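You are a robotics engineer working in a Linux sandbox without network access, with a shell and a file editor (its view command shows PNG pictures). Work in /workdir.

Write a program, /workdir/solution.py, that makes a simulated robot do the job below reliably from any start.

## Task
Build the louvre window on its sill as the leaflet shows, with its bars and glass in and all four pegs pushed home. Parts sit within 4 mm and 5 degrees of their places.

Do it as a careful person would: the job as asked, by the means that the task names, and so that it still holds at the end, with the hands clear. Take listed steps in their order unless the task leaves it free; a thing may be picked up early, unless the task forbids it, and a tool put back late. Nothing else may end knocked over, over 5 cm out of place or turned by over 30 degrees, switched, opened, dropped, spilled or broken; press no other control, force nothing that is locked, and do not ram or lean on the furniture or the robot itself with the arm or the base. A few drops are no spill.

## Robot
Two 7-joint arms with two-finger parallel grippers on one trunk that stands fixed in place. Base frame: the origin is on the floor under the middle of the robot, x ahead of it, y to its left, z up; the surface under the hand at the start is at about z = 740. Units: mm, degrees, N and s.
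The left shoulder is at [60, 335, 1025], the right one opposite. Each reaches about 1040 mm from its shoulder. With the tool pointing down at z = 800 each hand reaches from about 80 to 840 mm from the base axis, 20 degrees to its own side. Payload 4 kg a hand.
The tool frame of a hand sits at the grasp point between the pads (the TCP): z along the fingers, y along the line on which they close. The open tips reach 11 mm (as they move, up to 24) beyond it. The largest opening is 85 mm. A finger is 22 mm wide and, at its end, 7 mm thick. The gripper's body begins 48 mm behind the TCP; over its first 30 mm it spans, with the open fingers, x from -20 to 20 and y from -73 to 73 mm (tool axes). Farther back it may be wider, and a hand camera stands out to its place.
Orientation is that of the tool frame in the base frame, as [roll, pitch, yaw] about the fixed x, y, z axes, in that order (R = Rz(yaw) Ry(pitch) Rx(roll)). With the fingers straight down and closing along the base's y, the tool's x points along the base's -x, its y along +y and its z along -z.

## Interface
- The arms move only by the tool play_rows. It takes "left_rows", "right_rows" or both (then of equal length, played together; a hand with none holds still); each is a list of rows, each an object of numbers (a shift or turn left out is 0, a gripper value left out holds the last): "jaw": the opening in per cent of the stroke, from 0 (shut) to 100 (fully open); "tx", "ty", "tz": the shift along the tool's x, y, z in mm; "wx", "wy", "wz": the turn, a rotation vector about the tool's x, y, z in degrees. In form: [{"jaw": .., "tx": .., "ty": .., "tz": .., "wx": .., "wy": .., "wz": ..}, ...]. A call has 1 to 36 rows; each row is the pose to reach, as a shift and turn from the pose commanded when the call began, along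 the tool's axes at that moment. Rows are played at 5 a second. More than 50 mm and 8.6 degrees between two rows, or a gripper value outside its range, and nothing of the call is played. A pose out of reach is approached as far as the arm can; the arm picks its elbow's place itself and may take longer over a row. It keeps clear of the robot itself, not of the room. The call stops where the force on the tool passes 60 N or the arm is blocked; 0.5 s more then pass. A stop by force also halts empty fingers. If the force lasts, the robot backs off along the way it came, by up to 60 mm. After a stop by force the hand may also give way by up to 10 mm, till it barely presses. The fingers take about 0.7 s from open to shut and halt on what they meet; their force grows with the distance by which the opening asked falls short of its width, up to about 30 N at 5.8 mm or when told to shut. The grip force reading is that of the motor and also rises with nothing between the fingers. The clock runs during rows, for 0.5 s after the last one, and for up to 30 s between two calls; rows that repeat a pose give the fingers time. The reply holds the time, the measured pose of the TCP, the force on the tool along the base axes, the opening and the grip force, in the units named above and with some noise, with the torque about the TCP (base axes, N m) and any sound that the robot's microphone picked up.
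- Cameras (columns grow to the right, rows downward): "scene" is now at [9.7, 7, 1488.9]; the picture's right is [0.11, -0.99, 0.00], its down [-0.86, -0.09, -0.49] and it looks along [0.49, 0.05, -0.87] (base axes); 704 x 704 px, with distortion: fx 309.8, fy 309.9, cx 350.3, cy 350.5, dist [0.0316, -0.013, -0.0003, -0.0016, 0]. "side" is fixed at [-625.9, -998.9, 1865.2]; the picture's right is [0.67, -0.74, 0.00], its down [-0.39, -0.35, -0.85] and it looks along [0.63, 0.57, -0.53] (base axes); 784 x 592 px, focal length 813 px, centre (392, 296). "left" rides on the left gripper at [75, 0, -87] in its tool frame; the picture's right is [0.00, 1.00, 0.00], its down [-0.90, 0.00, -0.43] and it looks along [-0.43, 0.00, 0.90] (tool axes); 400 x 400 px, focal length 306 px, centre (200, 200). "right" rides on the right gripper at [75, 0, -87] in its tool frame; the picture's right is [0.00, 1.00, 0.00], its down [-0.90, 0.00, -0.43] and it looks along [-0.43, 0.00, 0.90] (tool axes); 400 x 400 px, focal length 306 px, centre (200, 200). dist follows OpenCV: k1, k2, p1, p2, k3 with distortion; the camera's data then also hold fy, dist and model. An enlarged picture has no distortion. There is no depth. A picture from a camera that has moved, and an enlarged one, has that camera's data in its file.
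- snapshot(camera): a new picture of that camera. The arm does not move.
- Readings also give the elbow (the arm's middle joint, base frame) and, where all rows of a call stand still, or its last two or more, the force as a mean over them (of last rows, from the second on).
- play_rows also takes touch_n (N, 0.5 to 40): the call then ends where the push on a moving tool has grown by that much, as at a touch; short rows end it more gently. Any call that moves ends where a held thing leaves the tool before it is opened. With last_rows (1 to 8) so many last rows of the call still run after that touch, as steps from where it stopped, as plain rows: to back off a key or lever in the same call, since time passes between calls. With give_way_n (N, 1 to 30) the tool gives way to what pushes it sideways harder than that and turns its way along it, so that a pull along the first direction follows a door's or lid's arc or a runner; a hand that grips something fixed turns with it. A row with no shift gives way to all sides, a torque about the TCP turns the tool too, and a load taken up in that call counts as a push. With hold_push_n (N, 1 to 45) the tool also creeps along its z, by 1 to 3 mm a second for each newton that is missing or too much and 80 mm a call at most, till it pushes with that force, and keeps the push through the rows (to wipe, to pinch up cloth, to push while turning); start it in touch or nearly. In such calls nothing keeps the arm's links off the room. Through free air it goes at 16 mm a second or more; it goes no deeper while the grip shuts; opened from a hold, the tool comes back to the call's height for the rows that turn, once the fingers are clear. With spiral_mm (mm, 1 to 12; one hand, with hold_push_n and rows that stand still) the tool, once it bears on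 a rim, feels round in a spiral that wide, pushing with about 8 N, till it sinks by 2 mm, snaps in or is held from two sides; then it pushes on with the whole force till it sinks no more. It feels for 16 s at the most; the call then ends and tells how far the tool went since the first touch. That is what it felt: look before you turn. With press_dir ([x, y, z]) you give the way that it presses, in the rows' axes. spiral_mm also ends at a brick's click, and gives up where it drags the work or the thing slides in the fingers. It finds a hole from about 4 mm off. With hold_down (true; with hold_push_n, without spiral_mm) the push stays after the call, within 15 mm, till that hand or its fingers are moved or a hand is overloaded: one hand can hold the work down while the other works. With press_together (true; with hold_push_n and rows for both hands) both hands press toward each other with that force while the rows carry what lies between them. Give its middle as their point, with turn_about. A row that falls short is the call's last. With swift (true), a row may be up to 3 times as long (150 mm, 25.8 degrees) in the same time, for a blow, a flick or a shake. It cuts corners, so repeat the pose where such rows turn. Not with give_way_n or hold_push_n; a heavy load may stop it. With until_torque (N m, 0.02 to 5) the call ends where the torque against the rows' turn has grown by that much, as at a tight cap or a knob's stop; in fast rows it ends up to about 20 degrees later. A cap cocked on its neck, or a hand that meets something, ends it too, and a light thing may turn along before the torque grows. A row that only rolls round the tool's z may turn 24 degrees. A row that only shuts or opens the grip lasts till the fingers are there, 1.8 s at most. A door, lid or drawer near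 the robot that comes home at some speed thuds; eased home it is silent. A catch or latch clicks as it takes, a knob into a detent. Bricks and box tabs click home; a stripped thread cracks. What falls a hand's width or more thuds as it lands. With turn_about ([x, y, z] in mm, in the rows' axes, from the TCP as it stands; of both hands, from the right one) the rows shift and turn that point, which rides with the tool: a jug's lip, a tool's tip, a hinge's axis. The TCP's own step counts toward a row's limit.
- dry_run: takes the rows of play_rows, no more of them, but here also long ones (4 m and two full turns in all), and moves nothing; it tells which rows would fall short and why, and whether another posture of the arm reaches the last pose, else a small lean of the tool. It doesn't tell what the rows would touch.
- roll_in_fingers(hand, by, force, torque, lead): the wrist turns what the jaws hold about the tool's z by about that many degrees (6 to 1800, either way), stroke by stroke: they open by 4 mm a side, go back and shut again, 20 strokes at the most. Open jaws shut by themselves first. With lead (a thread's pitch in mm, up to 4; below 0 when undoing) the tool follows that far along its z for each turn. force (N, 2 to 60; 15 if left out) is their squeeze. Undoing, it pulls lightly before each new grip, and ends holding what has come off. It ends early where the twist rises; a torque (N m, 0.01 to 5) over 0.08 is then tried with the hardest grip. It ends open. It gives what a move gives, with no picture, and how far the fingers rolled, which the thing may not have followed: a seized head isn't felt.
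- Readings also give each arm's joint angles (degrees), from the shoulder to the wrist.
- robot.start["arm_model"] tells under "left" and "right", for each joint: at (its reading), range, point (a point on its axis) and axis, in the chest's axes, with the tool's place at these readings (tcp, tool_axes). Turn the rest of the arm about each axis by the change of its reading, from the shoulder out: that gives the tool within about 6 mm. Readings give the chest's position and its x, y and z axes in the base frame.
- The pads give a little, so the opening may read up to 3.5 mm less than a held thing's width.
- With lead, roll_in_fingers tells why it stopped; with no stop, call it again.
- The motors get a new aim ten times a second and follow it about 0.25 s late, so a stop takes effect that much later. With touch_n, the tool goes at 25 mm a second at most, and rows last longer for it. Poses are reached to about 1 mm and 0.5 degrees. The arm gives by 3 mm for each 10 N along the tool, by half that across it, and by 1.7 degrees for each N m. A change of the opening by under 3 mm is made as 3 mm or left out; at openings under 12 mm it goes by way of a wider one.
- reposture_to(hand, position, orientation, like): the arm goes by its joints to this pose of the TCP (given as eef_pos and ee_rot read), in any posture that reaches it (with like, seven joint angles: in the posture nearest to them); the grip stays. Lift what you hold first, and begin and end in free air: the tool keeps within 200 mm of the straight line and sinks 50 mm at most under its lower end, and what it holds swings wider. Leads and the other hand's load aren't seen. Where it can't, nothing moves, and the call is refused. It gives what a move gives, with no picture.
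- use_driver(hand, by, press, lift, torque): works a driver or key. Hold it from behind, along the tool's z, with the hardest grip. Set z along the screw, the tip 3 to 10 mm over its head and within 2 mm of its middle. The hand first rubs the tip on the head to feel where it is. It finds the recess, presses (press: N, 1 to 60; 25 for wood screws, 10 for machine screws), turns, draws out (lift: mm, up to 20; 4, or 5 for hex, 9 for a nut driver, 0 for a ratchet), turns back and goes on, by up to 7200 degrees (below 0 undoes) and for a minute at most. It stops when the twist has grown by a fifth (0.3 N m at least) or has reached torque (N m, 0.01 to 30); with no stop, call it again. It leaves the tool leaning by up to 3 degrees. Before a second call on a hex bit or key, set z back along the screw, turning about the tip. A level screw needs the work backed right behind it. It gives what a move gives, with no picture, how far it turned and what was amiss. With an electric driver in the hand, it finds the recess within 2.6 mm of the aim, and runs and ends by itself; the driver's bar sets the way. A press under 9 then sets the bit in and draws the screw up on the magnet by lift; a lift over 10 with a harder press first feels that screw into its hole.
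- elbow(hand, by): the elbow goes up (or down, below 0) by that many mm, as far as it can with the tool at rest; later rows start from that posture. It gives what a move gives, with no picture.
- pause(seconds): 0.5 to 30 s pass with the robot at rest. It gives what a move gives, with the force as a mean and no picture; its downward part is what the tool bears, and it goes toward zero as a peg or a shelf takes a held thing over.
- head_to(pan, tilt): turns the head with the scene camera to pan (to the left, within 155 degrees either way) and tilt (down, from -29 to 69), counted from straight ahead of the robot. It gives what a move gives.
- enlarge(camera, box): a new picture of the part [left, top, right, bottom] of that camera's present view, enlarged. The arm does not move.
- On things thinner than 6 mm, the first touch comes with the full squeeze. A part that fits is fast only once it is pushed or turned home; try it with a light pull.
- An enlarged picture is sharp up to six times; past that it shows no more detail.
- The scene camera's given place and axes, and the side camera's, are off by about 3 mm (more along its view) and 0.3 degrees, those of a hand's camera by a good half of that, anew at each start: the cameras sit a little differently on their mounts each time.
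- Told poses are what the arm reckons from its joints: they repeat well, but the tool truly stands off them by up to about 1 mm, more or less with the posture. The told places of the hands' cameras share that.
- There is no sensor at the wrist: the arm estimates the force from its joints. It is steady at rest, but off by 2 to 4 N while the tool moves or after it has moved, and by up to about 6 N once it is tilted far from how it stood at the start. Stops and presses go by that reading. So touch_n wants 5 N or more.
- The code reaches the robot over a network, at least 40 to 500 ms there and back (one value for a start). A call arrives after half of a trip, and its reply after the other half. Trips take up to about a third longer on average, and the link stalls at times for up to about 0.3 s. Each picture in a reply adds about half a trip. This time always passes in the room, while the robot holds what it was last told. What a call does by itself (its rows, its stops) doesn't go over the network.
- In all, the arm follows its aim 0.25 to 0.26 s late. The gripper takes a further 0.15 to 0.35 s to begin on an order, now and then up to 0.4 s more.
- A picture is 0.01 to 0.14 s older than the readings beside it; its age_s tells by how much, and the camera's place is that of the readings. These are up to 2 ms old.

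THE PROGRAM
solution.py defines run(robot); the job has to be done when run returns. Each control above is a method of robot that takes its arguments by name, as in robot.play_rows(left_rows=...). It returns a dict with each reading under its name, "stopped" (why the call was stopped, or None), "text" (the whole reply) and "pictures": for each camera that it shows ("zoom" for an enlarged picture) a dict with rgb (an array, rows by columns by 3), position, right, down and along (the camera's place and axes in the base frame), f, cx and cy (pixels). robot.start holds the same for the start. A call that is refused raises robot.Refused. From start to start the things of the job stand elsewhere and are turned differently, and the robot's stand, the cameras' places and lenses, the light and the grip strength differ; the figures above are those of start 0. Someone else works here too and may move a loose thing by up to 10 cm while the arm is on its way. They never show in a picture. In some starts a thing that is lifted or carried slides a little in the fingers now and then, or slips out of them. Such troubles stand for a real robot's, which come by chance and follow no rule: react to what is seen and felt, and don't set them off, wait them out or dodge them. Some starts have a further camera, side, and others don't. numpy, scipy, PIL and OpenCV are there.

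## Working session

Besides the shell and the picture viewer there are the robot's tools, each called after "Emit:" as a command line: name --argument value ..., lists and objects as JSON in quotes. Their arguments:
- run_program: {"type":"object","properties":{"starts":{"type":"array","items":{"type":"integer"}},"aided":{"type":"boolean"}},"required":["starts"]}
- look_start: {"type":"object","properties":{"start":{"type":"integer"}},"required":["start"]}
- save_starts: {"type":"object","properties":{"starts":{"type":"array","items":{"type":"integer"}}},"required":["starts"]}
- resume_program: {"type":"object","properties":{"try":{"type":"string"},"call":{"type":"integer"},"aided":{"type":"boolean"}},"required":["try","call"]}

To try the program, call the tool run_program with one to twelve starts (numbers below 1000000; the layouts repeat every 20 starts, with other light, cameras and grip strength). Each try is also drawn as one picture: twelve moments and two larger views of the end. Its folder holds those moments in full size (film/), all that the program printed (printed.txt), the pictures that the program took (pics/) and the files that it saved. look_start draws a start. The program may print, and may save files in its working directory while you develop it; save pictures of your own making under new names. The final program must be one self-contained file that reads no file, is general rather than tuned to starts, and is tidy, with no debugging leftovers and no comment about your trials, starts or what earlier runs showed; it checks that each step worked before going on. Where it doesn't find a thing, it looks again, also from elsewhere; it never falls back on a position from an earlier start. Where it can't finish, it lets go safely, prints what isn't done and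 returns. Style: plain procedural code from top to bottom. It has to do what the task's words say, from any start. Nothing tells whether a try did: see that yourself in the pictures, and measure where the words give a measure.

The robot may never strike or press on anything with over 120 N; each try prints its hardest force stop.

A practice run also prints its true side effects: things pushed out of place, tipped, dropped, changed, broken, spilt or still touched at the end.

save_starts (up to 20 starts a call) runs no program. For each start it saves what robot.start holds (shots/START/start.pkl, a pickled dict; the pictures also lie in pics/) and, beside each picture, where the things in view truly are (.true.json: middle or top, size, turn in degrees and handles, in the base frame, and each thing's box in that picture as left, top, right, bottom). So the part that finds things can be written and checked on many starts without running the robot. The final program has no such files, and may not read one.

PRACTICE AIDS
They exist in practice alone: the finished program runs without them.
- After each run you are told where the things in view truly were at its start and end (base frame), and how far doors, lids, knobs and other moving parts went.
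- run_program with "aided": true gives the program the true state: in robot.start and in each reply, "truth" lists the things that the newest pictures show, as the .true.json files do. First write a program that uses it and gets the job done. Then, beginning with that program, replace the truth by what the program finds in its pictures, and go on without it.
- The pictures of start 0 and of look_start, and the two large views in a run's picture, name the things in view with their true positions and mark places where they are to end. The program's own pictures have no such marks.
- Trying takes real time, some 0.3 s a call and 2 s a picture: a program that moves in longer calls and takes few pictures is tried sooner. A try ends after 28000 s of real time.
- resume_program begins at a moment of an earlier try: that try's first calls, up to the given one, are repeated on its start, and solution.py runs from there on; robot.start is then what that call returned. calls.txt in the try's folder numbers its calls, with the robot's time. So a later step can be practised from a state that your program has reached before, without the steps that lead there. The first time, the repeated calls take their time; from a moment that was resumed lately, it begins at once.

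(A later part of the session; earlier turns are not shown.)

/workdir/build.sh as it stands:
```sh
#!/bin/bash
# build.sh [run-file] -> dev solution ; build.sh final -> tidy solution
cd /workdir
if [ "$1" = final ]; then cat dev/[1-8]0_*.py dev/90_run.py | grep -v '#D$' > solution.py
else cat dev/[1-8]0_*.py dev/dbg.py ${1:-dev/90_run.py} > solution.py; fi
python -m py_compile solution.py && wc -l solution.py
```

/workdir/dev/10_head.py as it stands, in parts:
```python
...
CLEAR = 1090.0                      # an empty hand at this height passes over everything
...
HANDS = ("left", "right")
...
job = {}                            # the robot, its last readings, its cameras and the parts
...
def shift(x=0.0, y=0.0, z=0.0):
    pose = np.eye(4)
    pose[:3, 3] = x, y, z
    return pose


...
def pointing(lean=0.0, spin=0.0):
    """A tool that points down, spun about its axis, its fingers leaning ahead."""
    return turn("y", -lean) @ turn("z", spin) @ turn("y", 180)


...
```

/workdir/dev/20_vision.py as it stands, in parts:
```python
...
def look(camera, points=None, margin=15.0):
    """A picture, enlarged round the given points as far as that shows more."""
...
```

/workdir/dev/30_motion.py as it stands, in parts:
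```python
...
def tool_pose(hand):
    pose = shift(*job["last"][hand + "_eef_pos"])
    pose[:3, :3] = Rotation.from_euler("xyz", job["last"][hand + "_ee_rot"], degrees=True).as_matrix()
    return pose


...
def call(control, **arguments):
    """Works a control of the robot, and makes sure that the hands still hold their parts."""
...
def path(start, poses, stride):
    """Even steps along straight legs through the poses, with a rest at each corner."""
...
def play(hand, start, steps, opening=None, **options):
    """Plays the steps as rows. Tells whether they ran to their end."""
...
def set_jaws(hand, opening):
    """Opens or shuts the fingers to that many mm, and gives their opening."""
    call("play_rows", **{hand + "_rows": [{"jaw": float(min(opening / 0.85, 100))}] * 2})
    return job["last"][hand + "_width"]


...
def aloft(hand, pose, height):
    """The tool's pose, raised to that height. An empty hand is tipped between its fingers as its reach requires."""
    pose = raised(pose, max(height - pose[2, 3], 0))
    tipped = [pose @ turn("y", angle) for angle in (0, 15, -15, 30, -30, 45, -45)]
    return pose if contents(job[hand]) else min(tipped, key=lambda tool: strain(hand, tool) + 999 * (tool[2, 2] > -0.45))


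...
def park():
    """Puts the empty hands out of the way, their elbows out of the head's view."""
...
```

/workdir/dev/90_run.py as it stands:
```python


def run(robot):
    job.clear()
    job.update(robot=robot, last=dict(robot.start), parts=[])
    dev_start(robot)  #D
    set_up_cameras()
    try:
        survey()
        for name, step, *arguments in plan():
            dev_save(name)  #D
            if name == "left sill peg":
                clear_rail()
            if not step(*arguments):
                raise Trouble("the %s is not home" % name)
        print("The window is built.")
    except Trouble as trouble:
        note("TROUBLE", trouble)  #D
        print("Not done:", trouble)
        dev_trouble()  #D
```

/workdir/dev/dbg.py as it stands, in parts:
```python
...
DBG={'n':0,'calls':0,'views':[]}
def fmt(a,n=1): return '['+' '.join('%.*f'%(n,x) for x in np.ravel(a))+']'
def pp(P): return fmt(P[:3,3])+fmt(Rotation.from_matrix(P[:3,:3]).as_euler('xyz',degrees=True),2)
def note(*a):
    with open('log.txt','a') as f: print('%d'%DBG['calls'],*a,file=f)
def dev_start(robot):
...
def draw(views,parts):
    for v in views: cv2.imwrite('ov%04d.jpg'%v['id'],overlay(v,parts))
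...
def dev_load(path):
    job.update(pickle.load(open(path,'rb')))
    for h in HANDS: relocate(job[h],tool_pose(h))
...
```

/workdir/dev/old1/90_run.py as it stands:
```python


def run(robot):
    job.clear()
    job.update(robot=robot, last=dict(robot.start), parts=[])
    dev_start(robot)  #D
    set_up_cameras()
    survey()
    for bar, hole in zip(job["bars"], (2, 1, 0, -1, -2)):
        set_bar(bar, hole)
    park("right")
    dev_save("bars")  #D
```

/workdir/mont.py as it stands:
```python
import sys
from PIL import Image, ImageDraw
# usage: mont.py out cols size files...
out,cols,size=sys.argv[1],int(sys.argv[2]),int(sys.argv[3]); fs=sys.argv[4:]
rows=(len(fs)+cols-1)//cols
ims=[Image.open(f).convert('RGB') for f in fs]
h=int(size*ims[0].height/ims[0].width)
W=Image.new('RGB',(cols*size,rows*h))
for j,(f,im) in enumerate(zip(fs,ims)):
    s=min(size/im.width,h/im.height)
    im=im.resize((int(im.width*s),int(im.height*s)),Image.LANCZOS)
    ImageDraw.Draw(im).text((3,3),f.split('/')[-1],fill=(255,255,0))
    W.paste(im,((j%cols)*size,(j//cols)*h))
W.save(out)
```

View /tmp/m.png

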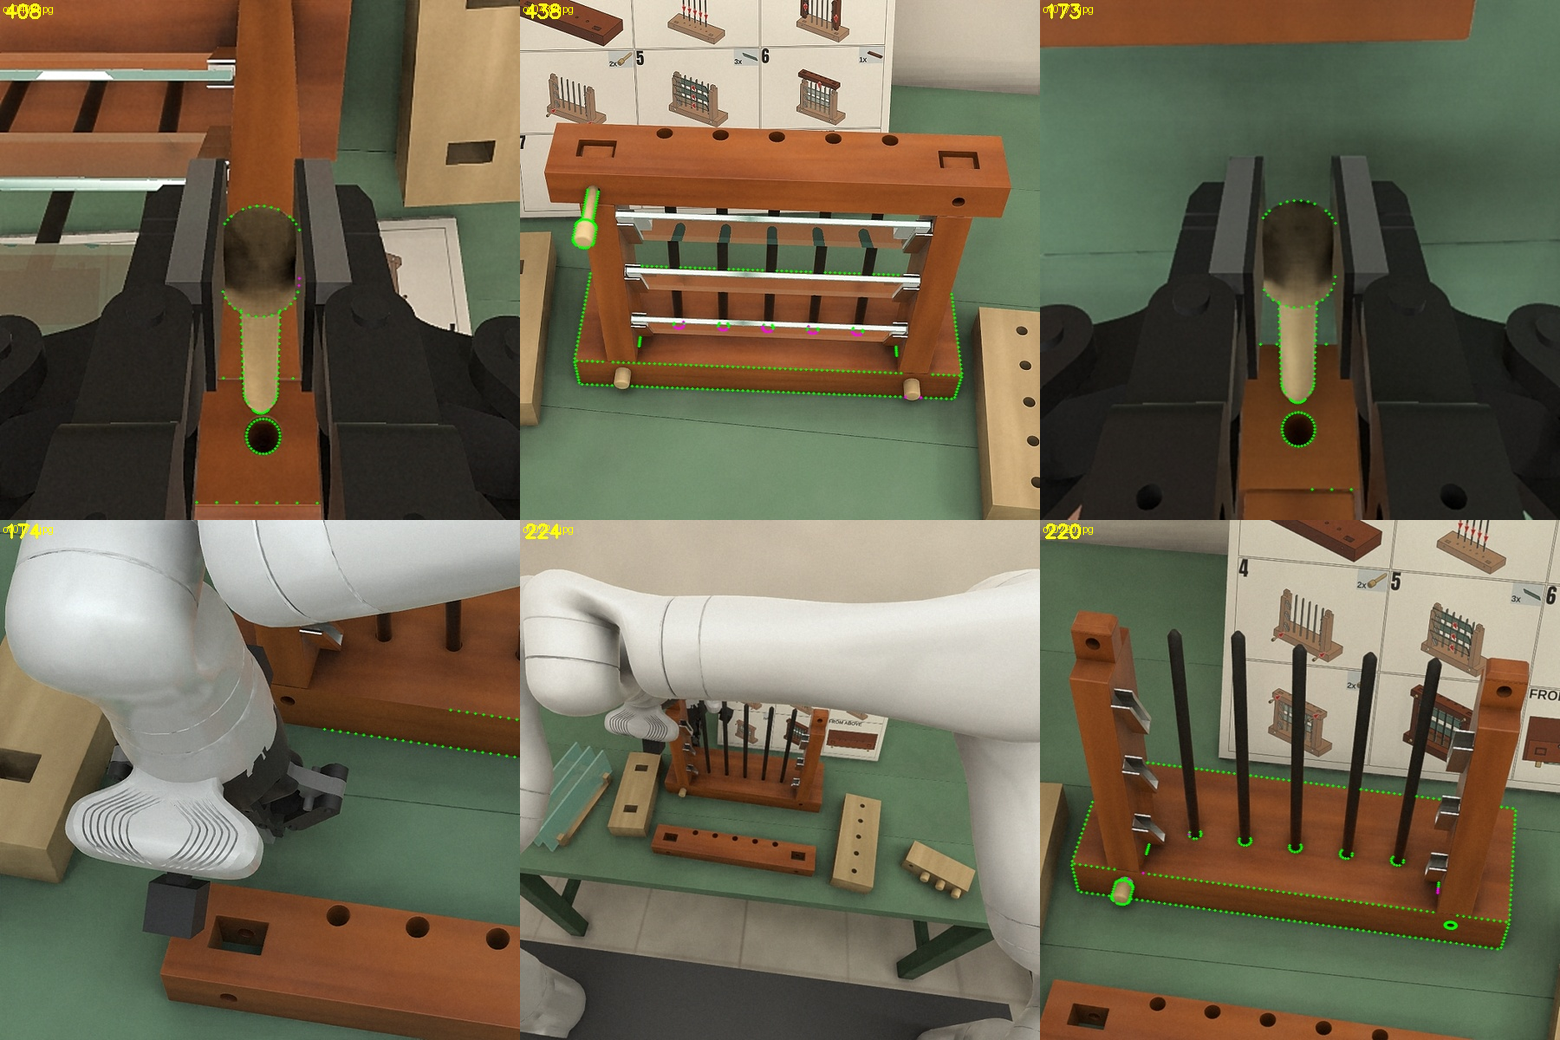

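```bash
cd /workdir; ls runs/026_start46/pics | head -5; ls runs/026_start46/pics | wc -l; cat > /tmp/prof.py <<'EOF'
import glob,re,numpy as np,sys
import matplotlib; matplotlib.use('Agg'); import matplotlib.pyplot as plt
files=sorted(glob.glob(sys.argv[1])); P=[]
for f in files:
    step=''; cur=[]; lastin=0
    for l in open(f):
        if 'SAVE' in l: step=l.split()[3]
        if ' in [' in l: lastin=float(l.split('[')[1].split()[0])
        if ' press ' in l:
            g=[np.array(x.split(),float) for x in re.findall(r'\[([^\],]*)\]',l)[:3]]; cur.append(np.r_[g[0],g[1],g[2]])
        elif cur: P.append((f.split('_start')[1][:3].strip('/')+' '+step+' in%.0f'%lastin,np.array(cur))); cur=[]
n=len(P); c=6; r=-(-n//c); fig,ax=plt.subplots(r,c,figsize=(18,2.1*r),squeeze=False)
for a,(t,d) in zip(ax.ravel(),P):
    x=d[:,3]-d[:,0]; a.plot(x,d[:,12],'b.-'); a.plot(x,-d[:,15],'r.-'); a.plot(x,d[:,4]*3,'g'); a.plot(x,d[:,5]*3,'c'); a.plot(x,d[:,17],'k:'); a.set_title(t,fontsize=10); a.set_xlim(0,58); a.set_ylim(-12,42); a.grid()
plt.tight_layout(); plt.savefig('/tmp/m.png',dpi=85)
EOF
python /tmp/prof.py 'runs/026*/log.txt'
```

```text
000_left.json
000_left.png
000_right.json
000_right.png
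000_scene.json
214Traceback (most recent call last):
  File "/tmp/prof.py", line 2, in <module>
    import matplotlib; matplotlib.use('Agg'); import matplotlib.pyplot as plt
    ^^^^^^^^^^^^^^^^^
ModuleNotFoundError: No module named 'matplotlib'
```

View /tmp/m.png

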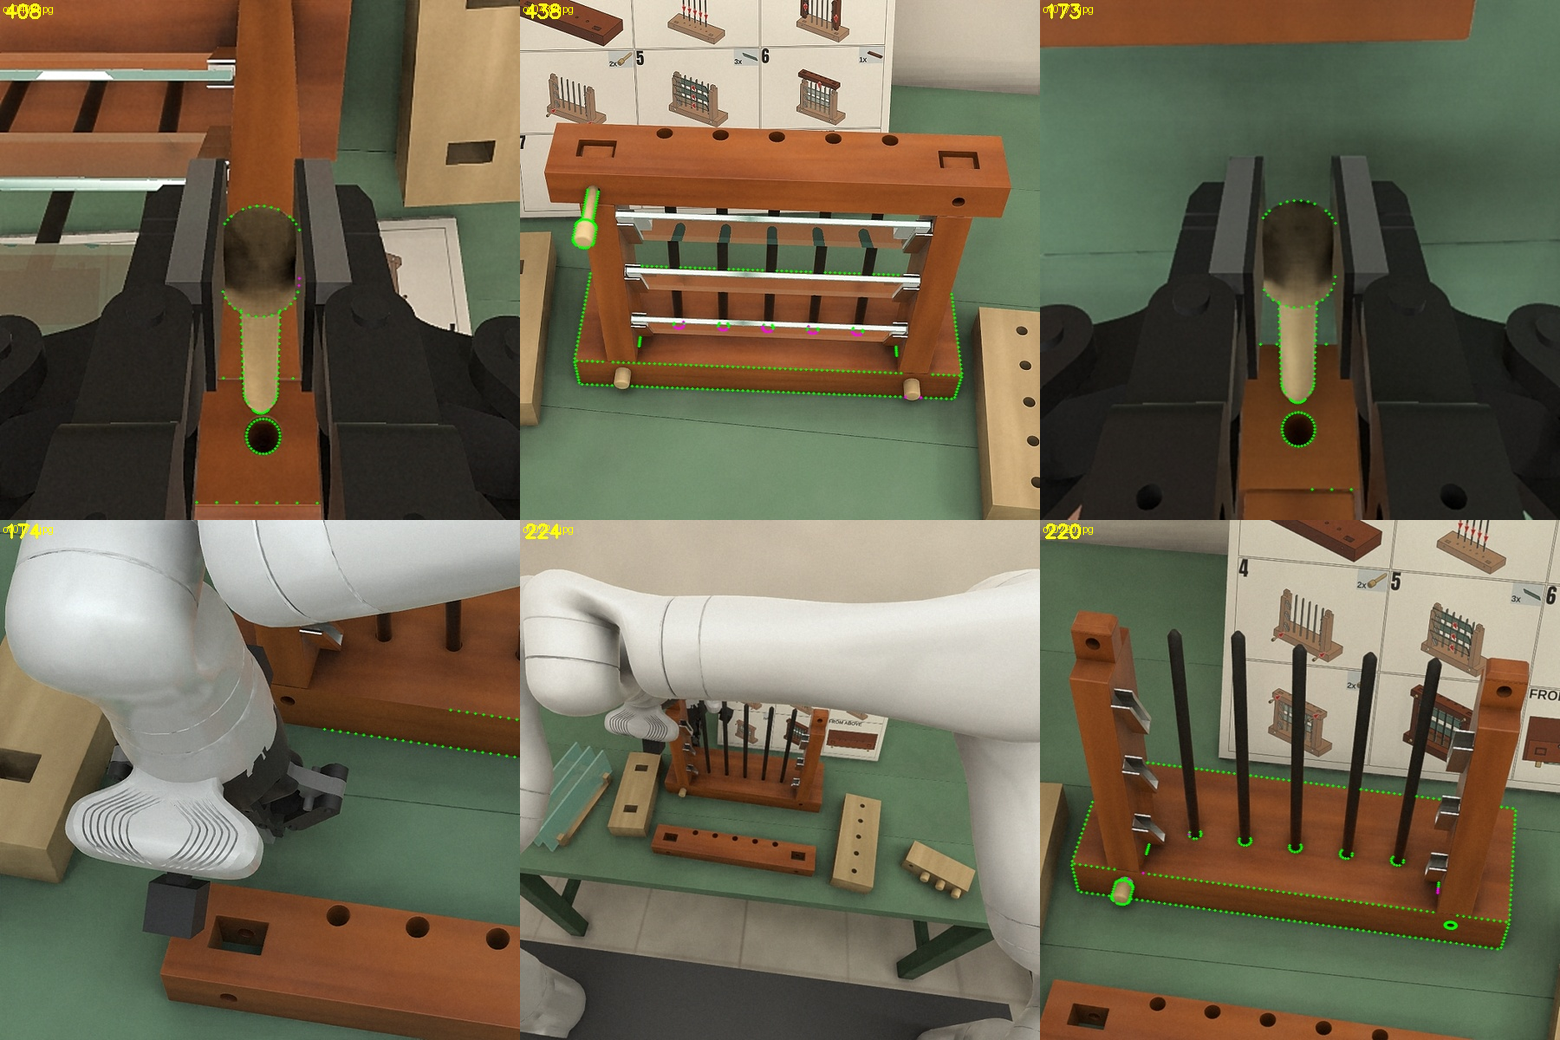

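```bash
cd /workdir; cat > prof.py <<'EOF'
import glob,re,numpy as np,sys,cv2
files=sorted(glob.glob(sys.argv[1])); P=[]
for f in files:
    step=''; cur=[]; lastin=0
    for l in open(f):
        if 'SAVE' in l: step=l.split()[3]
        if ' in [' in l: lastin=float(l.split('[')[1].split()[0])
        if ' press ' in l:
            g=[np.array(x.split(),float) for x in re.findall(r'\[([^\],]*)\]',l)[:3]]; cur.append(np.r_[g[0],g[1],g[2]])
        elif cur and '>' not in l: P.append((f.split('_start')[1][:3].strip('/')+' '+step+' in%.0f'%lastin,np.array(cur))); cur=[]
W,H=250,170; c=6; r=-(-len(P)//c); im=np.full((r*H,c*W,3),255,np.uint8)
for i,(t,d) in enumerate(P):
    o=np.array([i%c*W+5,i//c*H+H-45]); px=lambda x,y:(o+np.c_[np.array(x)*4,-np.array(y)*2.7]).astype(np.int32)
    for y in range(-10,41,10): cv2.polylines(im,[px([0,58],[y,y])],0,(150,150,150) if y==0 else (215,215,215))
    for x in range(0,58,10): cv2.polylines(im,[px([x,x],[-10,40])],0,(215,215,215))
    x=d[:,3]-d[:,0]
    for y,col in((d[:,12],(255,0,0)),(-d[:,15],(0,0,255)),(d[:,4]*3,(0,160,0)),(d[:,5]*3,(200,200,0)),(d[:,17],(0,0,0))): cv2.polylines(im,[px(x,y)],0,col,1,cv2.LINE_AA)
    cv2.putText(im,t,(int(o[0]),int(o[1])-112),0,.45,(0,0,0))
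cv2.imwrite('/tmp/m.png',im)
EOF
python prof.py 'runs/026*/log.txt'
```

```text
(no output)
```

View /tmp/m.png

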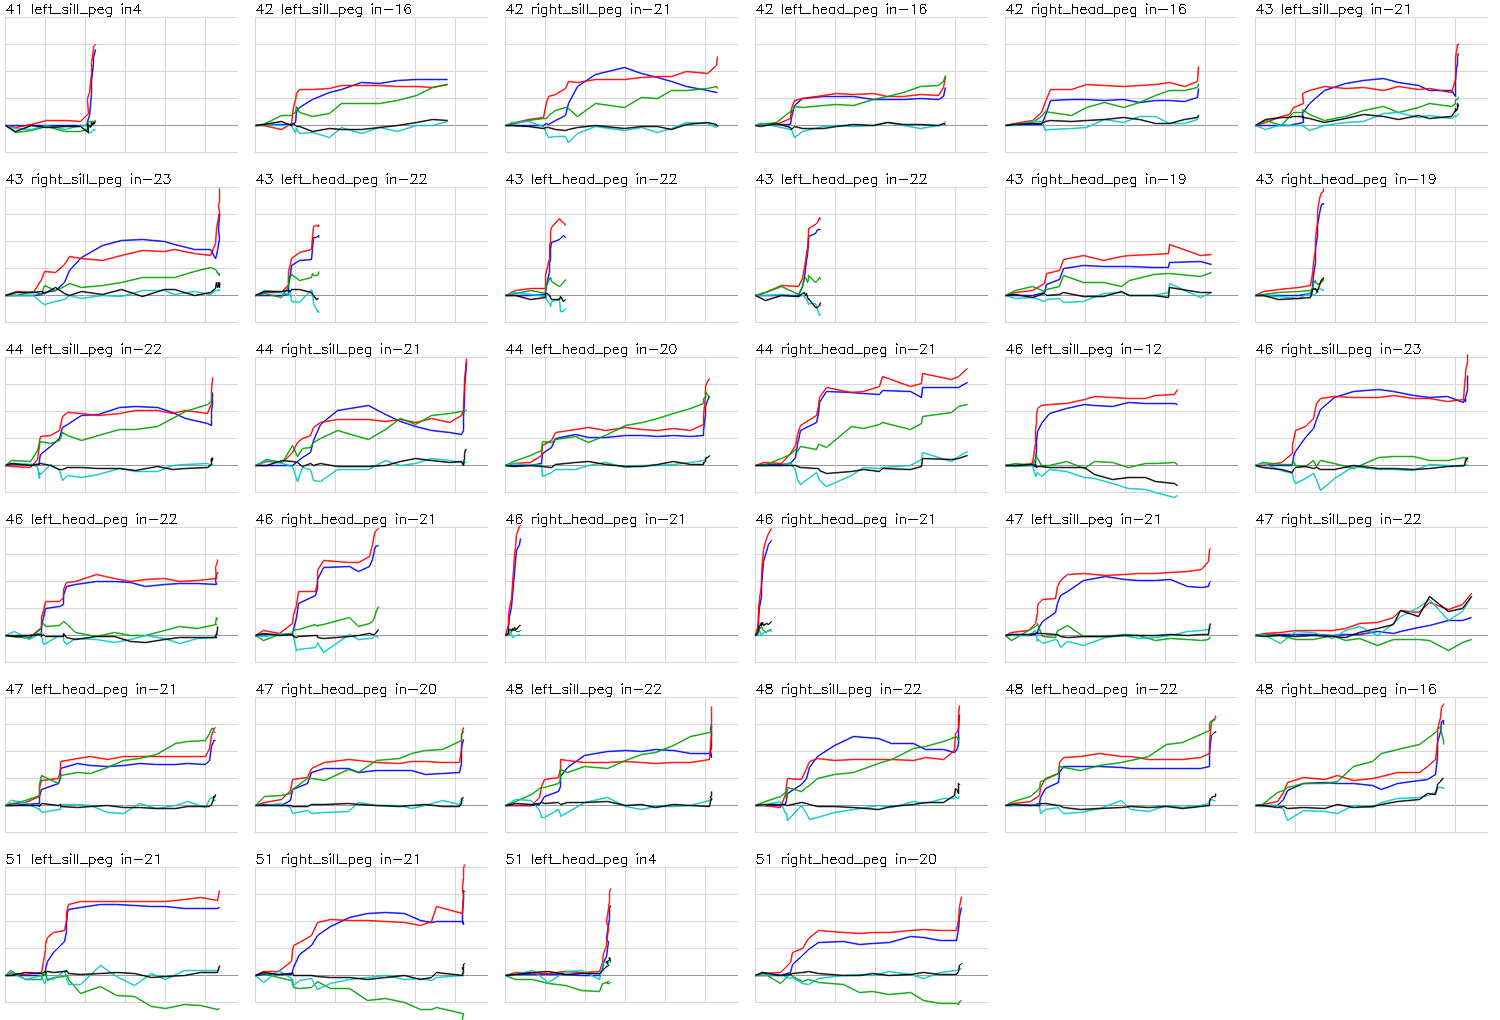

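```bash
cd /workdir; cat > dev/t15.py <<'EOF'
def truth(*names):
    job['robot'].snapshot(camera='scene')
    return [(t['name'],t['centre'],t['yaw']) for t in DBG['truth'] if any(n in t['name'] for n in names)]
def run(robot):
    job.clear(); job.update(robot=robot,last=dict(robot.start),parts=[]); dev_start(robot); DBG['loud']=1
    dev_load('/workdir/runs/026_start46/job_left_sill_peg.pkl')
    note(truth('sill','peg'), [(h,pp(tool_pose(h)),job['last'][h+'_elbow']) for h in HANDS])
    h='left'; goal=shift(450, 410, 1180) @ pointing(0, 30); start=tool_pose(h)
    way=[aloft(h,p,CLEAR) for p in(start,goal)]; note([pp(w) for w in way])
    steps=path(start,way+[goal],40.)
    for i in range(0,len(steps),2):
        play(h,tool_pose(h),steps[i:i+2]); note(i,pp(steps[i:i+2][-1]),pp(tool_pose(h)),job['last']['left_elbow'],job['last']['left_joint angles'],truth('sill'))
    note(truth('sill','peg'))
    park(); note(truth('sill','peg'))
EOF
./build.sh dev/t15.py; sed -n '178,191p' runs/026_start46/calls.txt
```

```text
1218 solution.py
178 307.4 s play_rows
179 308.4 s pause
180 309.8 s play_rows
181 311.2 s play_rows
182 312.2 s play_rows
183 313.2 s play_rows
184 314.6 s play_rows
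185 316.4 s play_rows
186 317.6 s play_rows
187 318.8 s play_rows
188 323.8 s play_rows
189 329.8 s play_rows
190 329.9 s enlarge
191 330.2 s enlarge
```

Emit:
resume_program --try "026_start46" --call 187 --aided true

```text
start 46: the program ran to its end; ended at 338 s after 26 calls; force stops 0; side effects: none; picture: runs/027_start46/film.png
truly, at the start (base frame, mm): window sill middle [592.0, 39.0, 760.0], turned -92.0 degrees; left jamb middle [459.0, 321.0, 885.0], turned -93.0 degrees; right jamb middle [580.0, 328.0, 885.0], turned -93.0 degrees; burglar bar middle [455.0, -211.0, 875.0], turned -89.0 degrees; burglar bar middle [497.0, -205.0, 875.0], turned -89.0 degrees; burglar bar middle [539.0, -209.0, 875.0], turned -89.0 degrees; burglar bar middle [581.0, -203.0, 875.0], turned -89.0 degrees; burglar bar middle [622.0, -207.0, 875.0], turned -89.0 degrees; glass blade middle [518.0, 524.0, 788.0], turned 21.0 degrees; glass blade middle [531.0, 491.0, 788.0], turned 21.0 degrees; glass blade middle [544.0, 457.0, 788.0], turned 21.0 degrees; head rail middle [371.0, 35.0, 756.0], turned -92.0 degrees; frame peg middle [540.0, -301.0, 763.0], turned -95.0 degrees; frame peg middle [537.0, -332.0, 763.0], turned -95.0 degrees; frame peg middle [534.0, -364.0, 763.0], turned -95.0 degrees; frame peg middle [531.0, -396.0, 763.0], turned -95.0 degrees
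truly, at the end (base frame, mm): window sill middle [567.0, 49.0, 760.0], turned -89.0 degrees; left jamb middle [531.0, 181.0, 885.0], turned -89.0 degrees; right jamb middle [535.0, -84.0, 885.0], turned -89.0 degrees; burglar bar middle [555.0, 140.0, 877.0], turned -81.0 degrees; burglar bar middle [556.0, 95.0, 877.0], turned -81.0 degrees; burglar bar middle [557.0, 52.0, 877.0], turned -80.0 degrees; burglar bar middle [557.0, 6.0, 877.0], turned -80.0 degrees; burglar bar middle [558.0, -36.0, 877.0], turned -81.0 degrees; glass blade middle [518.0, 524.0, 788.0], turned 21.0 degrees; glass blade middle [531.0, 491.0, 788.0], turned 21.0 degrees; glass blade middle [544.0, 457.0, 788.0], turned 21.0 degrees; head rail middle [371.0, 35.0, 756.0], turned -92.0 degrees; frame peg middle [540.0, -301.0, 763.0], turned -96.0 degrees; frame peg middle [537.0, -333.0, 763.0], turned -96.0 degrees; frame peg middle [533.0, -365.0, 763.0], turned -96.0 degrees; frame peg middle [485.0, 187.0, 767.0], turned -90.0 degrees
```

```bash
cd /workdir; grep -v " > " runs/027_start46/log.txt | cut -c1-330 | head -8; grep -n "" runs/026_start46/calls.txt | sed -n '170,178p'; python mont.py /tmp/m.png 3 520 runs/026_start46/ov0173.jpg runs/026_start46/ov0174.jpg runs/026_start46/ov0190.jpg
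```

```text
1 [('window sill', [567.0, 49.0, 760.0], -89.0), ('frame peg', [540.0, -301.0, 763.0], -96.0), ('frame peg', [537.0, -333.0, 763.0], -96.0), ('frame peg', [533.0, -365.0, 763.0], -96.0), ('frame peg', [485.0, 187.0, 767.0], -90.0)] [('left', '[681.9 173.7 786.7][-179.90 0.00 -92.40]', [425.0, 295.1, 1231.0]), ('right', '[453.2 1
1 ['[681.9 173.7 1090.0][-179.86 -45.00 -92.50]', '[450.0 410.0 1180.0][-180.00 0.00 -150.00]']
3 0 [681.9 173.7 862.5][-179.90 -11.25 -92.42] [681.9 173.4 862.8][-179.60 -11.00 -92.40] [405.9, 347.0, 1264.0] [-1.7, 55.8, -26.2, 57.1, 11.6, 68.0, 75.0] [('window sill', [567.0, 49.0, 760.0], -89.0)]
5 2 [681.9 173.7 938.4][-179.89 -22.50 -92.44] [681.7 173.6 938.2][179.80 -22.60 -92.30] [393.0, 389.1, 1275.9] [-8.9, 53.9, -32.9, 52.1, 3.7, 75.4, 80.4] [('window sill', [567.0, 49.0, 760.0], -89.0)]
7 4 [681.9 173.7 1014.2][-179.88 -33.75 -92.47] [682.0 173.5 1014.3][-179.60 -33.50 -92.60] [382.1, 418.1, 1280.8] [-14.2, 53.0, -38.4, 46.4, -3.4, 82.3, 82.9] [('window sill', [567.0, 49.0, 760.0], -89.0)]
9 6 [681.9 173.7 1090.0][-179.86 -45.00 -92.50] [682.2 174.3 1089.0][-180.00 -45.30 -92.60] [383.0, 438.9, 1271.8] [-17.5, 54.6, -43.3, 37.5, -10.9, 90.6, 82.7] [('window sill', [567.0, 49.0, 760.0], -89.0)]
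11 8 [658.7 197.3 1099.0][-177.16 -40.75 -99.78] [658.8 198.6 1100.0][-177.00 -40.80 -99.80] [369.0, 441.4, 1288.0] [-18.5, 51.9, -43.1, 37.9, -8.2, 95.0, 87.4] [('window sill', [567.0, 49.0, 760.0], -89.0)]
13 10 [612.3 244.6 1117.0][-174.17 -31.71 -112.48] [612.1 244.2 1117.0][-174.20 -31.70 -112.60] [339.0, 444.1, 1317.8] [-20.8, 46.3, -43.1, 40.5, -2.6, 101.8, 98.4] [('window sill', [567.0, 49.0, 760.0], -89.0)]
170:170 296.4 s play_rows
171:171 299.0 s play_rows
172:172 300.0 s play_rows
173:173 300.1 s enlarge
174:174 300.2 s enlarge
175:175 301.8 s play_rows
176:176 302.7 s play_rows
177:177 303.7 s play_rows
178:178 307.4 s play_rows
```

```bash
cd /workdir; cat > dev/t15.py <<'EOF'
def truth(*names):
    job['robot'].snapshot(camera='scene')
    return [(t['name'],t['centre'],t['yaw']) for t in DBG['truth'] if any(n in t['name'] for n in names) and t['centre'][1]>-200]
def run(robot):
    job.clear(); job.update(robot=robot,last=dict(robot.start),parts=[]); dev_start(robot); DBG['loud']=1
    dev_load('/workdir/runs/026_start46/job_left_sill_peg.pkl')
    h='right'
    def st(tag): note(tag,truth('sill','peg'), [(pp(tool_pose(h)),job['last'][h+'_force'],job['last'][h+'_width']) for h in HANDS]); draw([look('right')],[])
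    st('start'); note(job['last']['text'])
    try: draw([look('side',None)],[])
    except Exception as e: note(e)
    set_jaws(h,24); st('open')
    for i in range(4):
        play(h,tool_pose(h),[shift(-6)@tool_pose(h)]*2); st('back')
    draw([look('scene',tool_pose(h)[:3,3],200)],[])
EOF
./build.sh dev/t15.py
```

```text
1219 solution.py
```

Emit:
resume_program --try "026_start46" --call 179 --aided true

```text
start 46: the program ran to its end; ended at 316 s after 18 calls; force stops 0; side effects: none; picture: runs/028_start46/film.png
truly, at the start (base frame, mm): window sill middle [592.0, 39.0, 760.0], turned -92.0 degrees; left jamb middle [459.0, 321.0, 885.0], turned -93.0 degrees; right jamb middle [580.0, 328.0, 885.0], turned -93.0 degrees; burglar bar middle [455.0, -211.0, 875.0], turned -89.0 degrees; burglar bar middle [497.0, -205.0, 875.0], turned -89.0 degrees; burglar bar middle [539.0, -209.0, 875.0], turned -89.0 degrees; burglar bar middle [581.0, -203.0, 875.0], turned -89.0 degrees; burglar bar middle [622.0, -207.0, 875.0], turned -89.0 degrees; glass blade middle [518.0, 524.0, 788.0], turned 21.0 degrees; glass blade middle [531.0, 491.0, 788.0], turned 21.0 degrees; glass blade middle [544.0, 457.0, 788.0], turned 21.0 degrees; head rail middle [371.0, 35.0, 756.0], turned -92.0 degrees; frame peg middle [540.0, -301.0, 763.0], turned -95.0 degrees; frame peg middle [537.0, -332.0, 763.0], turned -95.0 degrees; frame peg middle [534.0, -364.0, 763.0], turned -95.0 degrees; frame peg middle [531.0, -396.0, 763.0], turned -95.0 degrees
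truly, at the end (base frame, mm): window sill middle [577.0, 46.0, 760.0], turned -90.0 degrees; left jamb middle [543.0, 178.0, 885.0], turned -90.0 degrees; right jamb middle [544.0, -87.0, 885.0], turned -90.0 degrees; burglar bar middle [566.0, 137.0, 877.0], turned -81.0 degrees; burglar bar middle [564.0, 90.0, 877.0], turned -81.0 degrees; burglar bar middle [567.0, 48.0, 877.0], turned -88.0 degrees; burglar bar middle [567.0, 5.0, 877.0], turned -82.0 degrees; burglar bar middle [565.0, -42.0, 877.0], turned -80.0 degrees; glass blade middle [518.0, 524.0, 788.0], turned 21.0 degrees; glass blade middle [531.0, 491.0, 788.0], turned 21.0 degrees; glass blade middle [544.0, 457.0, 788.0], turned 21.0 degrees; head rail middle [371.0, 35.0, 756.0], turned -92.0 degrees; frame peg middle [540.0, -301.0, 763.0], turned -96.0 degrees; frame peg middle [537.0, -333.0, 763.0], turned -96.0 degrees; frame peg middle [533.0, -365.0, 763.0], turned -96.0 degrees; frame peg middle [498.0, 184.0, 766.0], turned -88.0 degrees
```

```bash
cd /workdir; grep -v " > \|^left\|^right\|^chest\|^head" runs/028_start46/log.txt | cut -c1-400; ls runs/028_start46/ov*; python mont.py /tmp/m.png 3 500 $(ls runs/028_start46/ov* | sed -n '1,3p;6,7p')
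```

```text
1 start [('window sill', [590.0, 42.0, 760.0], -94.0), ('frame peg', [520.0, 186.0, 767.0], -92.0)] [('[674.4 173.6 786.8][-179.90 0.00 -92.50]', [2.1, 1.4, 0.6], 0.0), ('[486.2 186.5 781.0][-180.00 13.50 177.90]', [1.7, 1.1, 0.3], 14.4)]
2 time_s: 308.4
2 'side'
4 open [('window sill', [577.0, 46.0, 760.0], -90.0), ('frame peg', [498.0, 184.0, 766.0], -88.0)] [('[673.7 173.5 786.9][-179.90 0.00 -92.40]', [0.5, 1.4, 0.8], 0.0), ('[484.4 186.5 781.1][-180.00 13.80 177.90]', [-2.8, -0.1, -0.6], 24.4)]
7 back [('window sill', [577.0, 46.0, 760.0], -90.0), ('frame peg', [498.0, 184.0, 766.0], -88.0)] [('[673.7 173.5 786.8][-179.90 0.00 -92.40]', [0.6, 1.3, 0.9], 0.0), ('[479.8 186.5 781.5][-180.00 13.60 177.90]', [-0.1, -0.5, -0.3], 24.4)]
10 back [('window sill', [577.0, 46.0, 760.0], -90.0), ('frame peg', [498.0, 184.0, 766.0], -88.0)] [('[673.7 173.5 786.8][-179.90 0.00 -92.40]', [0.5, 1.4, 0.9], 0.0), ('[473.5 186.4 780.8][-180.00 13.50 177.90]', [0.3, -1.1, 1.1], 24.4)]
13 back [('window sill', [577.0, 46.0, 760.0], -90.0), ('frame peg', [498.0, 184.0, 766.0], -88.0)] [('[673.7 173.5 786.8][-179.90 0.00 -92.40]', [0.5, 1.4, 0.7], 0.0), ('[467.8 186.3 780.7][-180.00 13.50 177.90]', [0.1, -1.1, 0.5], 24.4)]
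16 back [('window sill', [577.0, 46.0, 760.0], -90.0), ('frame peg', [498.0, 184.0, 766.0], -88.0)] [('[673.7 173.5 786.8][-179.90 0.00 -92.40]', [0.6, 1.3, 0.8], 0.0), ('[462.4 186.3 781.7][-180.00 13.50 177.90]', [2.0, -1.2, -0.2], 24.4)]
runs/028_start46/ov0002.jpg
runs/028_start46/ov0005.jpg
runs/028_start46/ov0008.jpg
runs/028_start46/ov0011.jpg
runs/028_start46/ov0014.jpg
runs/028_start46/ov0017.jpg
runs/028_start46/ov0018.jpg
```

View /tmp/m.png

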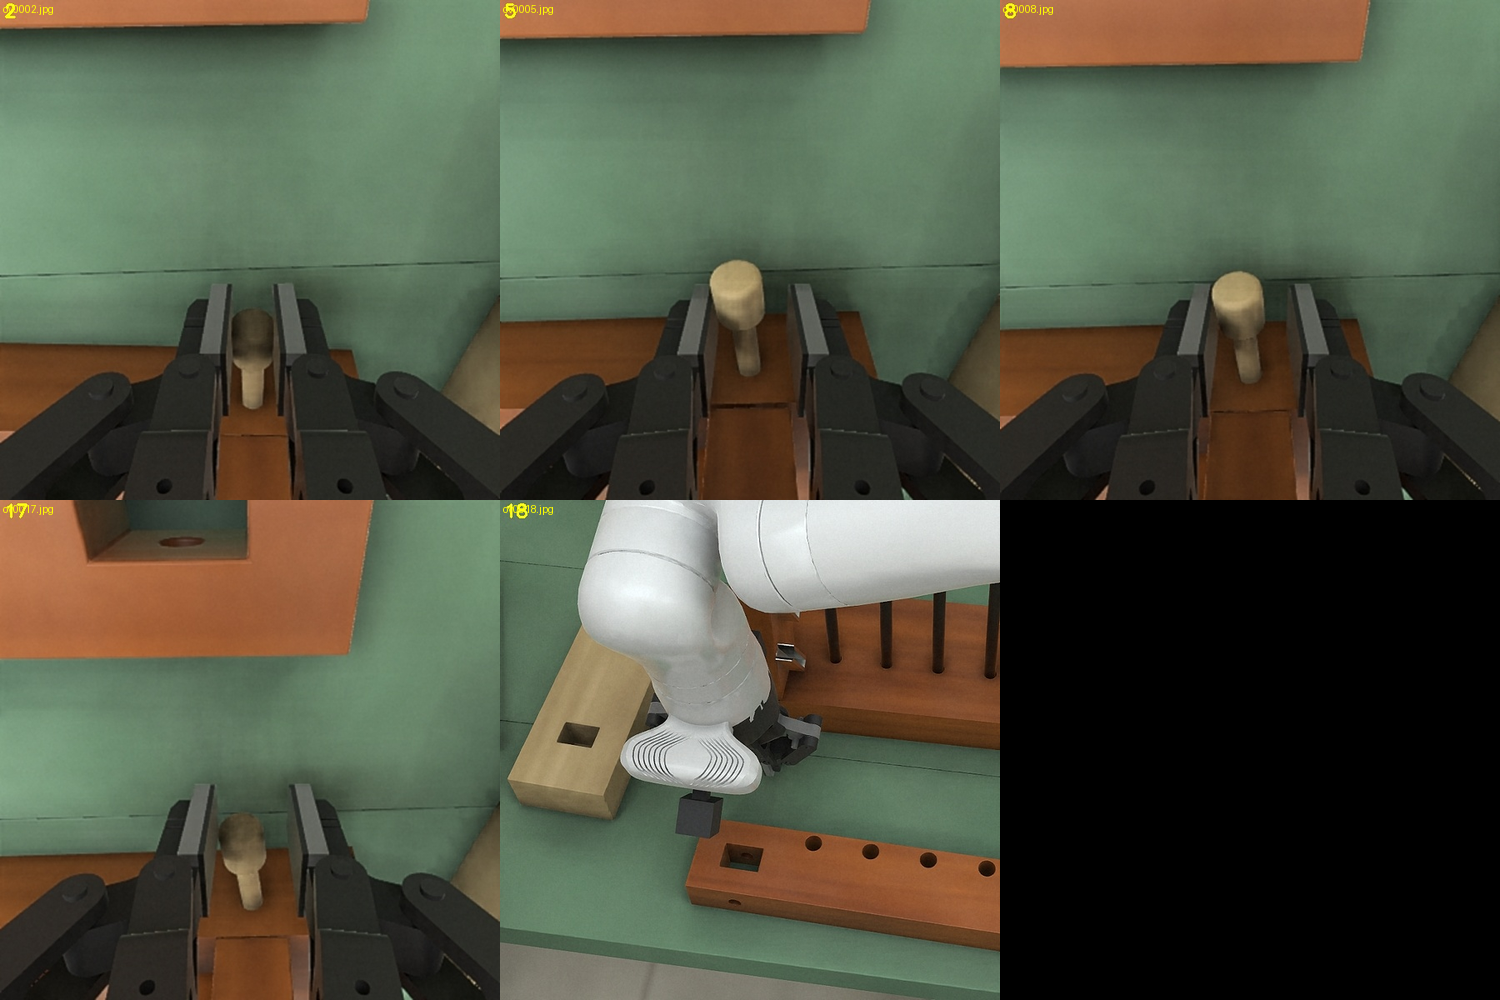

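```bash
cd /workdir; cat > dev/t15.py <<'EOF'
def truth(*names):
    job['robot'].snapshot(camera='scene')
    return [(t['name'][:9],t['centre'],t['yaw']) for t in DBG['truth'] if any(n in t['name'] for n in names) and t['centre'][1]>-200]
def run(robot):
    job.clear(); job.update(robot=robot,last=dict(robot.start),parts=[]); dev_start(robot); DBG['loud']=1
    dev_load('/workdir/runs/026_start46/job_left_sill_peg.pkl')
    h='right'
    def st(tag): note(tag,truth('sill','peg','left jamb'), [(fmt(tool_pose(h)[:3,3]),job['last'][h+'_force'],job['last'][h+'_wrist_torque']) for h in HANDS])
    st('start'); note(DBG['truth'][0])
    for i in range(3):
        call('pause',seconds=1.0); st('wait'); 
    draw([look('right',tool_pose(h)[:3,3]+(30,0,-15),40)],[])
    draw([look('left')],[])
    for w in(18,21,24):
        set_jaws(h,w); st('open'); note(job['last']['text'].splitlines()[-3:]); draw([look('right',tool_pose(h)[:3,3]+(30,0,-15),40)],[])
    draw([look('left')],[])
EOF
./build.sh dev/t15.py
```

```text
1220 solution.py
```

Emit:
resume_program --try "026_start46" --call 179 --aided true

```text
start 46: the program ran to its end; ended at 319 s after 19 calls; force stops 0; side effects: vent sill is still touched; picture: runs/029_start46/film.png
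truly, at the start (base frame, mm): window sill middle [592.0, 39.0, 760.0], turned -92.0 degrees; left jamb middle [459.0, 321.0, 885.0], turned -93.0 degrees; right jamb middle [580.0, 328.0, 885.0], turned -93.0 degrees; burglar bar middle [455.0, -211.0, 875.0], turned -89.0 degrees; burglar bar middle [497.0, -205.0, 875.0], turned -89.0 degrees; burglar bar middle [539.0, -209.0, 875.0], turned -89.0 degrees; burglar bar middle [581.0, -203.0, 875.0], turned -89.0 degrees; burglar bar middle [622.0, -207.0, 875.0], turned -89.0 degrees; glass blade middle [518.0, 524.0, 788.0], turned 21.0 degrees; glass blade middle [531.0, 491.0, 788.0], turned 21.0 degrees; glass blade middle [544.0, 457.0, 788.0], turned 21.0 degrees; head rail middle [371.0, 35.0, 756.0], turned -92.0 degrees; frame peg middle [540.0, -301.0, 763.0], turned -95.0 degrees; frame peg middle [537.0, -332.0, 763.0], turned -95.0 degrees; frame peg middle [534.0, -364.0, 763.0], turned -95.0 degrees; frame peg middle [531.0, -396.0, 763.0], turned -95.0 degrees
truly, at the end (base frame, mm): window sill middle [590.0, 42.0, 760.0], turned -94.0 degrees; left jamb middle [566.0, 176.0, 885.0], turned -95.0 degrees; right jamb middle [547.0, -88.0, 885.0], turned -94.0 degrees; burglar bar middle [587.0, 133.0, 877.0], turned -85.0 degrees; burglar bar middle [583.0, 89.0, 877.0], turned -85.0 degrees; burglar bar middle [580.0, 46.0, 877.0], turned -85.0 degrees; burglar bar middle [574.0, -1.0, 877.0], turned -88.0 degrees; burglar bar middle [574.0, -48.0, 877.0], turned -85.0 degrees; glass blade middle [518.0, 524.0, 788.0], turned 21.0 degrees; glass blade middle [531.0, 491.0, 788.0], turned 21.0 degrees; glass blade middle [544.0, 457.0, 788.0], turned 21.0 degrees; head rail middle [371.0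, 35.0, 756.0], turned -92.0 degrees; frame peg middle [540.0, -301.0, 763.0], turned -96.0 degrees; frame peg middle [537.0, -333.0, 763.0], turned -96.0 degrees; frame peg middle [520.0, 186.0, 767.0], turned -92.0 degrees; jamb block middle [520.0, 324.0, 760.0], turned -93.0 degrees
```

```bash
cd /workdir; grep -v " > \|^left\|^right\|^chest\|^head" runs/029_start46/log.txt | cut -c1-400; python mont.py /tmp/m.png 3 500 runs/029_start46/ov*
```

```text
1 start [('window si', [590.0, 42.0, 760.0], -94.0), ('left jamb', [566.0, 176.0, 885.0], -95.0), ('frame peg', [520.0, 186.0, 767.0], -92.0)] [('[674.4 173.6 786.8]', [2.1, 1.4, 0.6], [-0.24, 0.07, 0.06]), ('[486.2 186.5 781.0]', [1.7, 1.1, 0.3], [-0.33, 0.0, 0.09])]
1 {'name': 'window sill', 'centre': [590.0, 42.0, 760.0], 'size': [370.0, 124.0, 40.0], 'yaw': -94.0, 'tilt': 0, 'foot_top_z': [740.0, 780.0]}
3 wait [('window si', [590.0, 42.0, 760.0], -94.0), ('left jamb', [566.0, 176.0, 885.0], -95.0), ('frame peg', [520.0, 186.0, 767.0], -92.0)] [('[674.4 173.6 786.8]', [2.2, 1.3, 0.7], [-0.24, 0.08, 0.06]), ('[486.1 186.5 781.0]', [1.7, 0.9, 0.2], [-0.32, -0.04, 0.09])]
5 wait [('window si', [590.0, 42.0, 760.0], -94.0), ('left jamb', [566.0, 176.0, 885.0], -95.0), ('frame peg', [520.0, 186.0, 767.0], -92.0)] [('[674.4 173.6 786.8]', [2.2, 1.3, 0.8], [-0.26, 0.09, 0.07]), ('[486.1 186.5 781.0]', [1.8, 1.0, 0.1], [-0.34, -0.02, 0.08])]
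7 wait [('window si', [590.0, 42.0, 760.0], -94.0), ('left jamb', [566.0, 176.0, 885.0], -95.0), ('frame peg', [520.0, 186.0, 767.0], -92.0)] [('[674.4 173.6 786.8]', [2.2, 1.3, 0.7], [-0.23, 0.08, 0.06]), ('[486.1 186.5 781.0]', [1.9, 0.8, 0.2], [-0.31, -0.02, 0.09])]
11 open [('window si', [590.0, 42.0, 760.0], -94.0), ('left jamb', [566.0, 176.0, 885.0], -95.0), ('frame peg', [520.0, 186.0, 767.0], -92.0)] [('[674.4 173.6 786.8]', [2.2, 1.3, 0.7], [-0.25, 0.07, 0.06]), ('[485.1 186.4 781.1]', [0.1, -0.1, 0.4], [-0.17, 0.04, 0.16])]
11 ['chest position: [0.2, -0.1, 1024.9]', 'chest axes: [[1.0, 0.0, -0.0001], [0.0, 1.0, 0.0], [0.0001, 0.0, 1.0]]', 'head pan, tilt: [7.5, 50.2]']
14 open [('window si', [590.0, 42.0, 760.0], -94.0), ('left jamb', [566.0, 176.0, 885.0], -95.0), ('frame peg', [520.0, 186.0, 767.0], -92.0)] [('[674.4 173.6 786.8]', [2.3, 1.4, 0.7], [-0.26, 0.08, 0.05]), ('[485.2 186.3 781.1]', [0.3, -0.3, 0.4], [-0.13, 0.04, 0.16])]
14 ['chest position: [0.2, -0.1, 1024.9]', 'chest axes: [[1.0, 0.0, -0.0001], [0.0, 1.0, 0.0], [0.0001, 0.0, 1.0]]', 'head pan, tilt: [7.5, 50.2]']
17 open [('window si', [590.0, 42.0, 760.0], -94.0), ('left jamb', [566.0, 176.0, 885.0], -95.0), ('frame peg', [520.0, 186.0, 767.0], -92.0)] [('[674.4 173.6 786.8]', [2.4, 1.4, 0.7], [-0.25, 0.08, 0.06]), ('[485.2 186.3 781.1]', [0.2, -0.2, 0.5], [-0.16, 0.05, 0.17])]
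17 ['chest position: [0.2, -0.1, 1024.9]', 'chest axes: [[1.0, 0.0, -0.0001], [0.0, 1.0, 0.0], [0.0001, 0.0, 1.0]]', 'head pan, tilt: [7.5, 50.2]']
```

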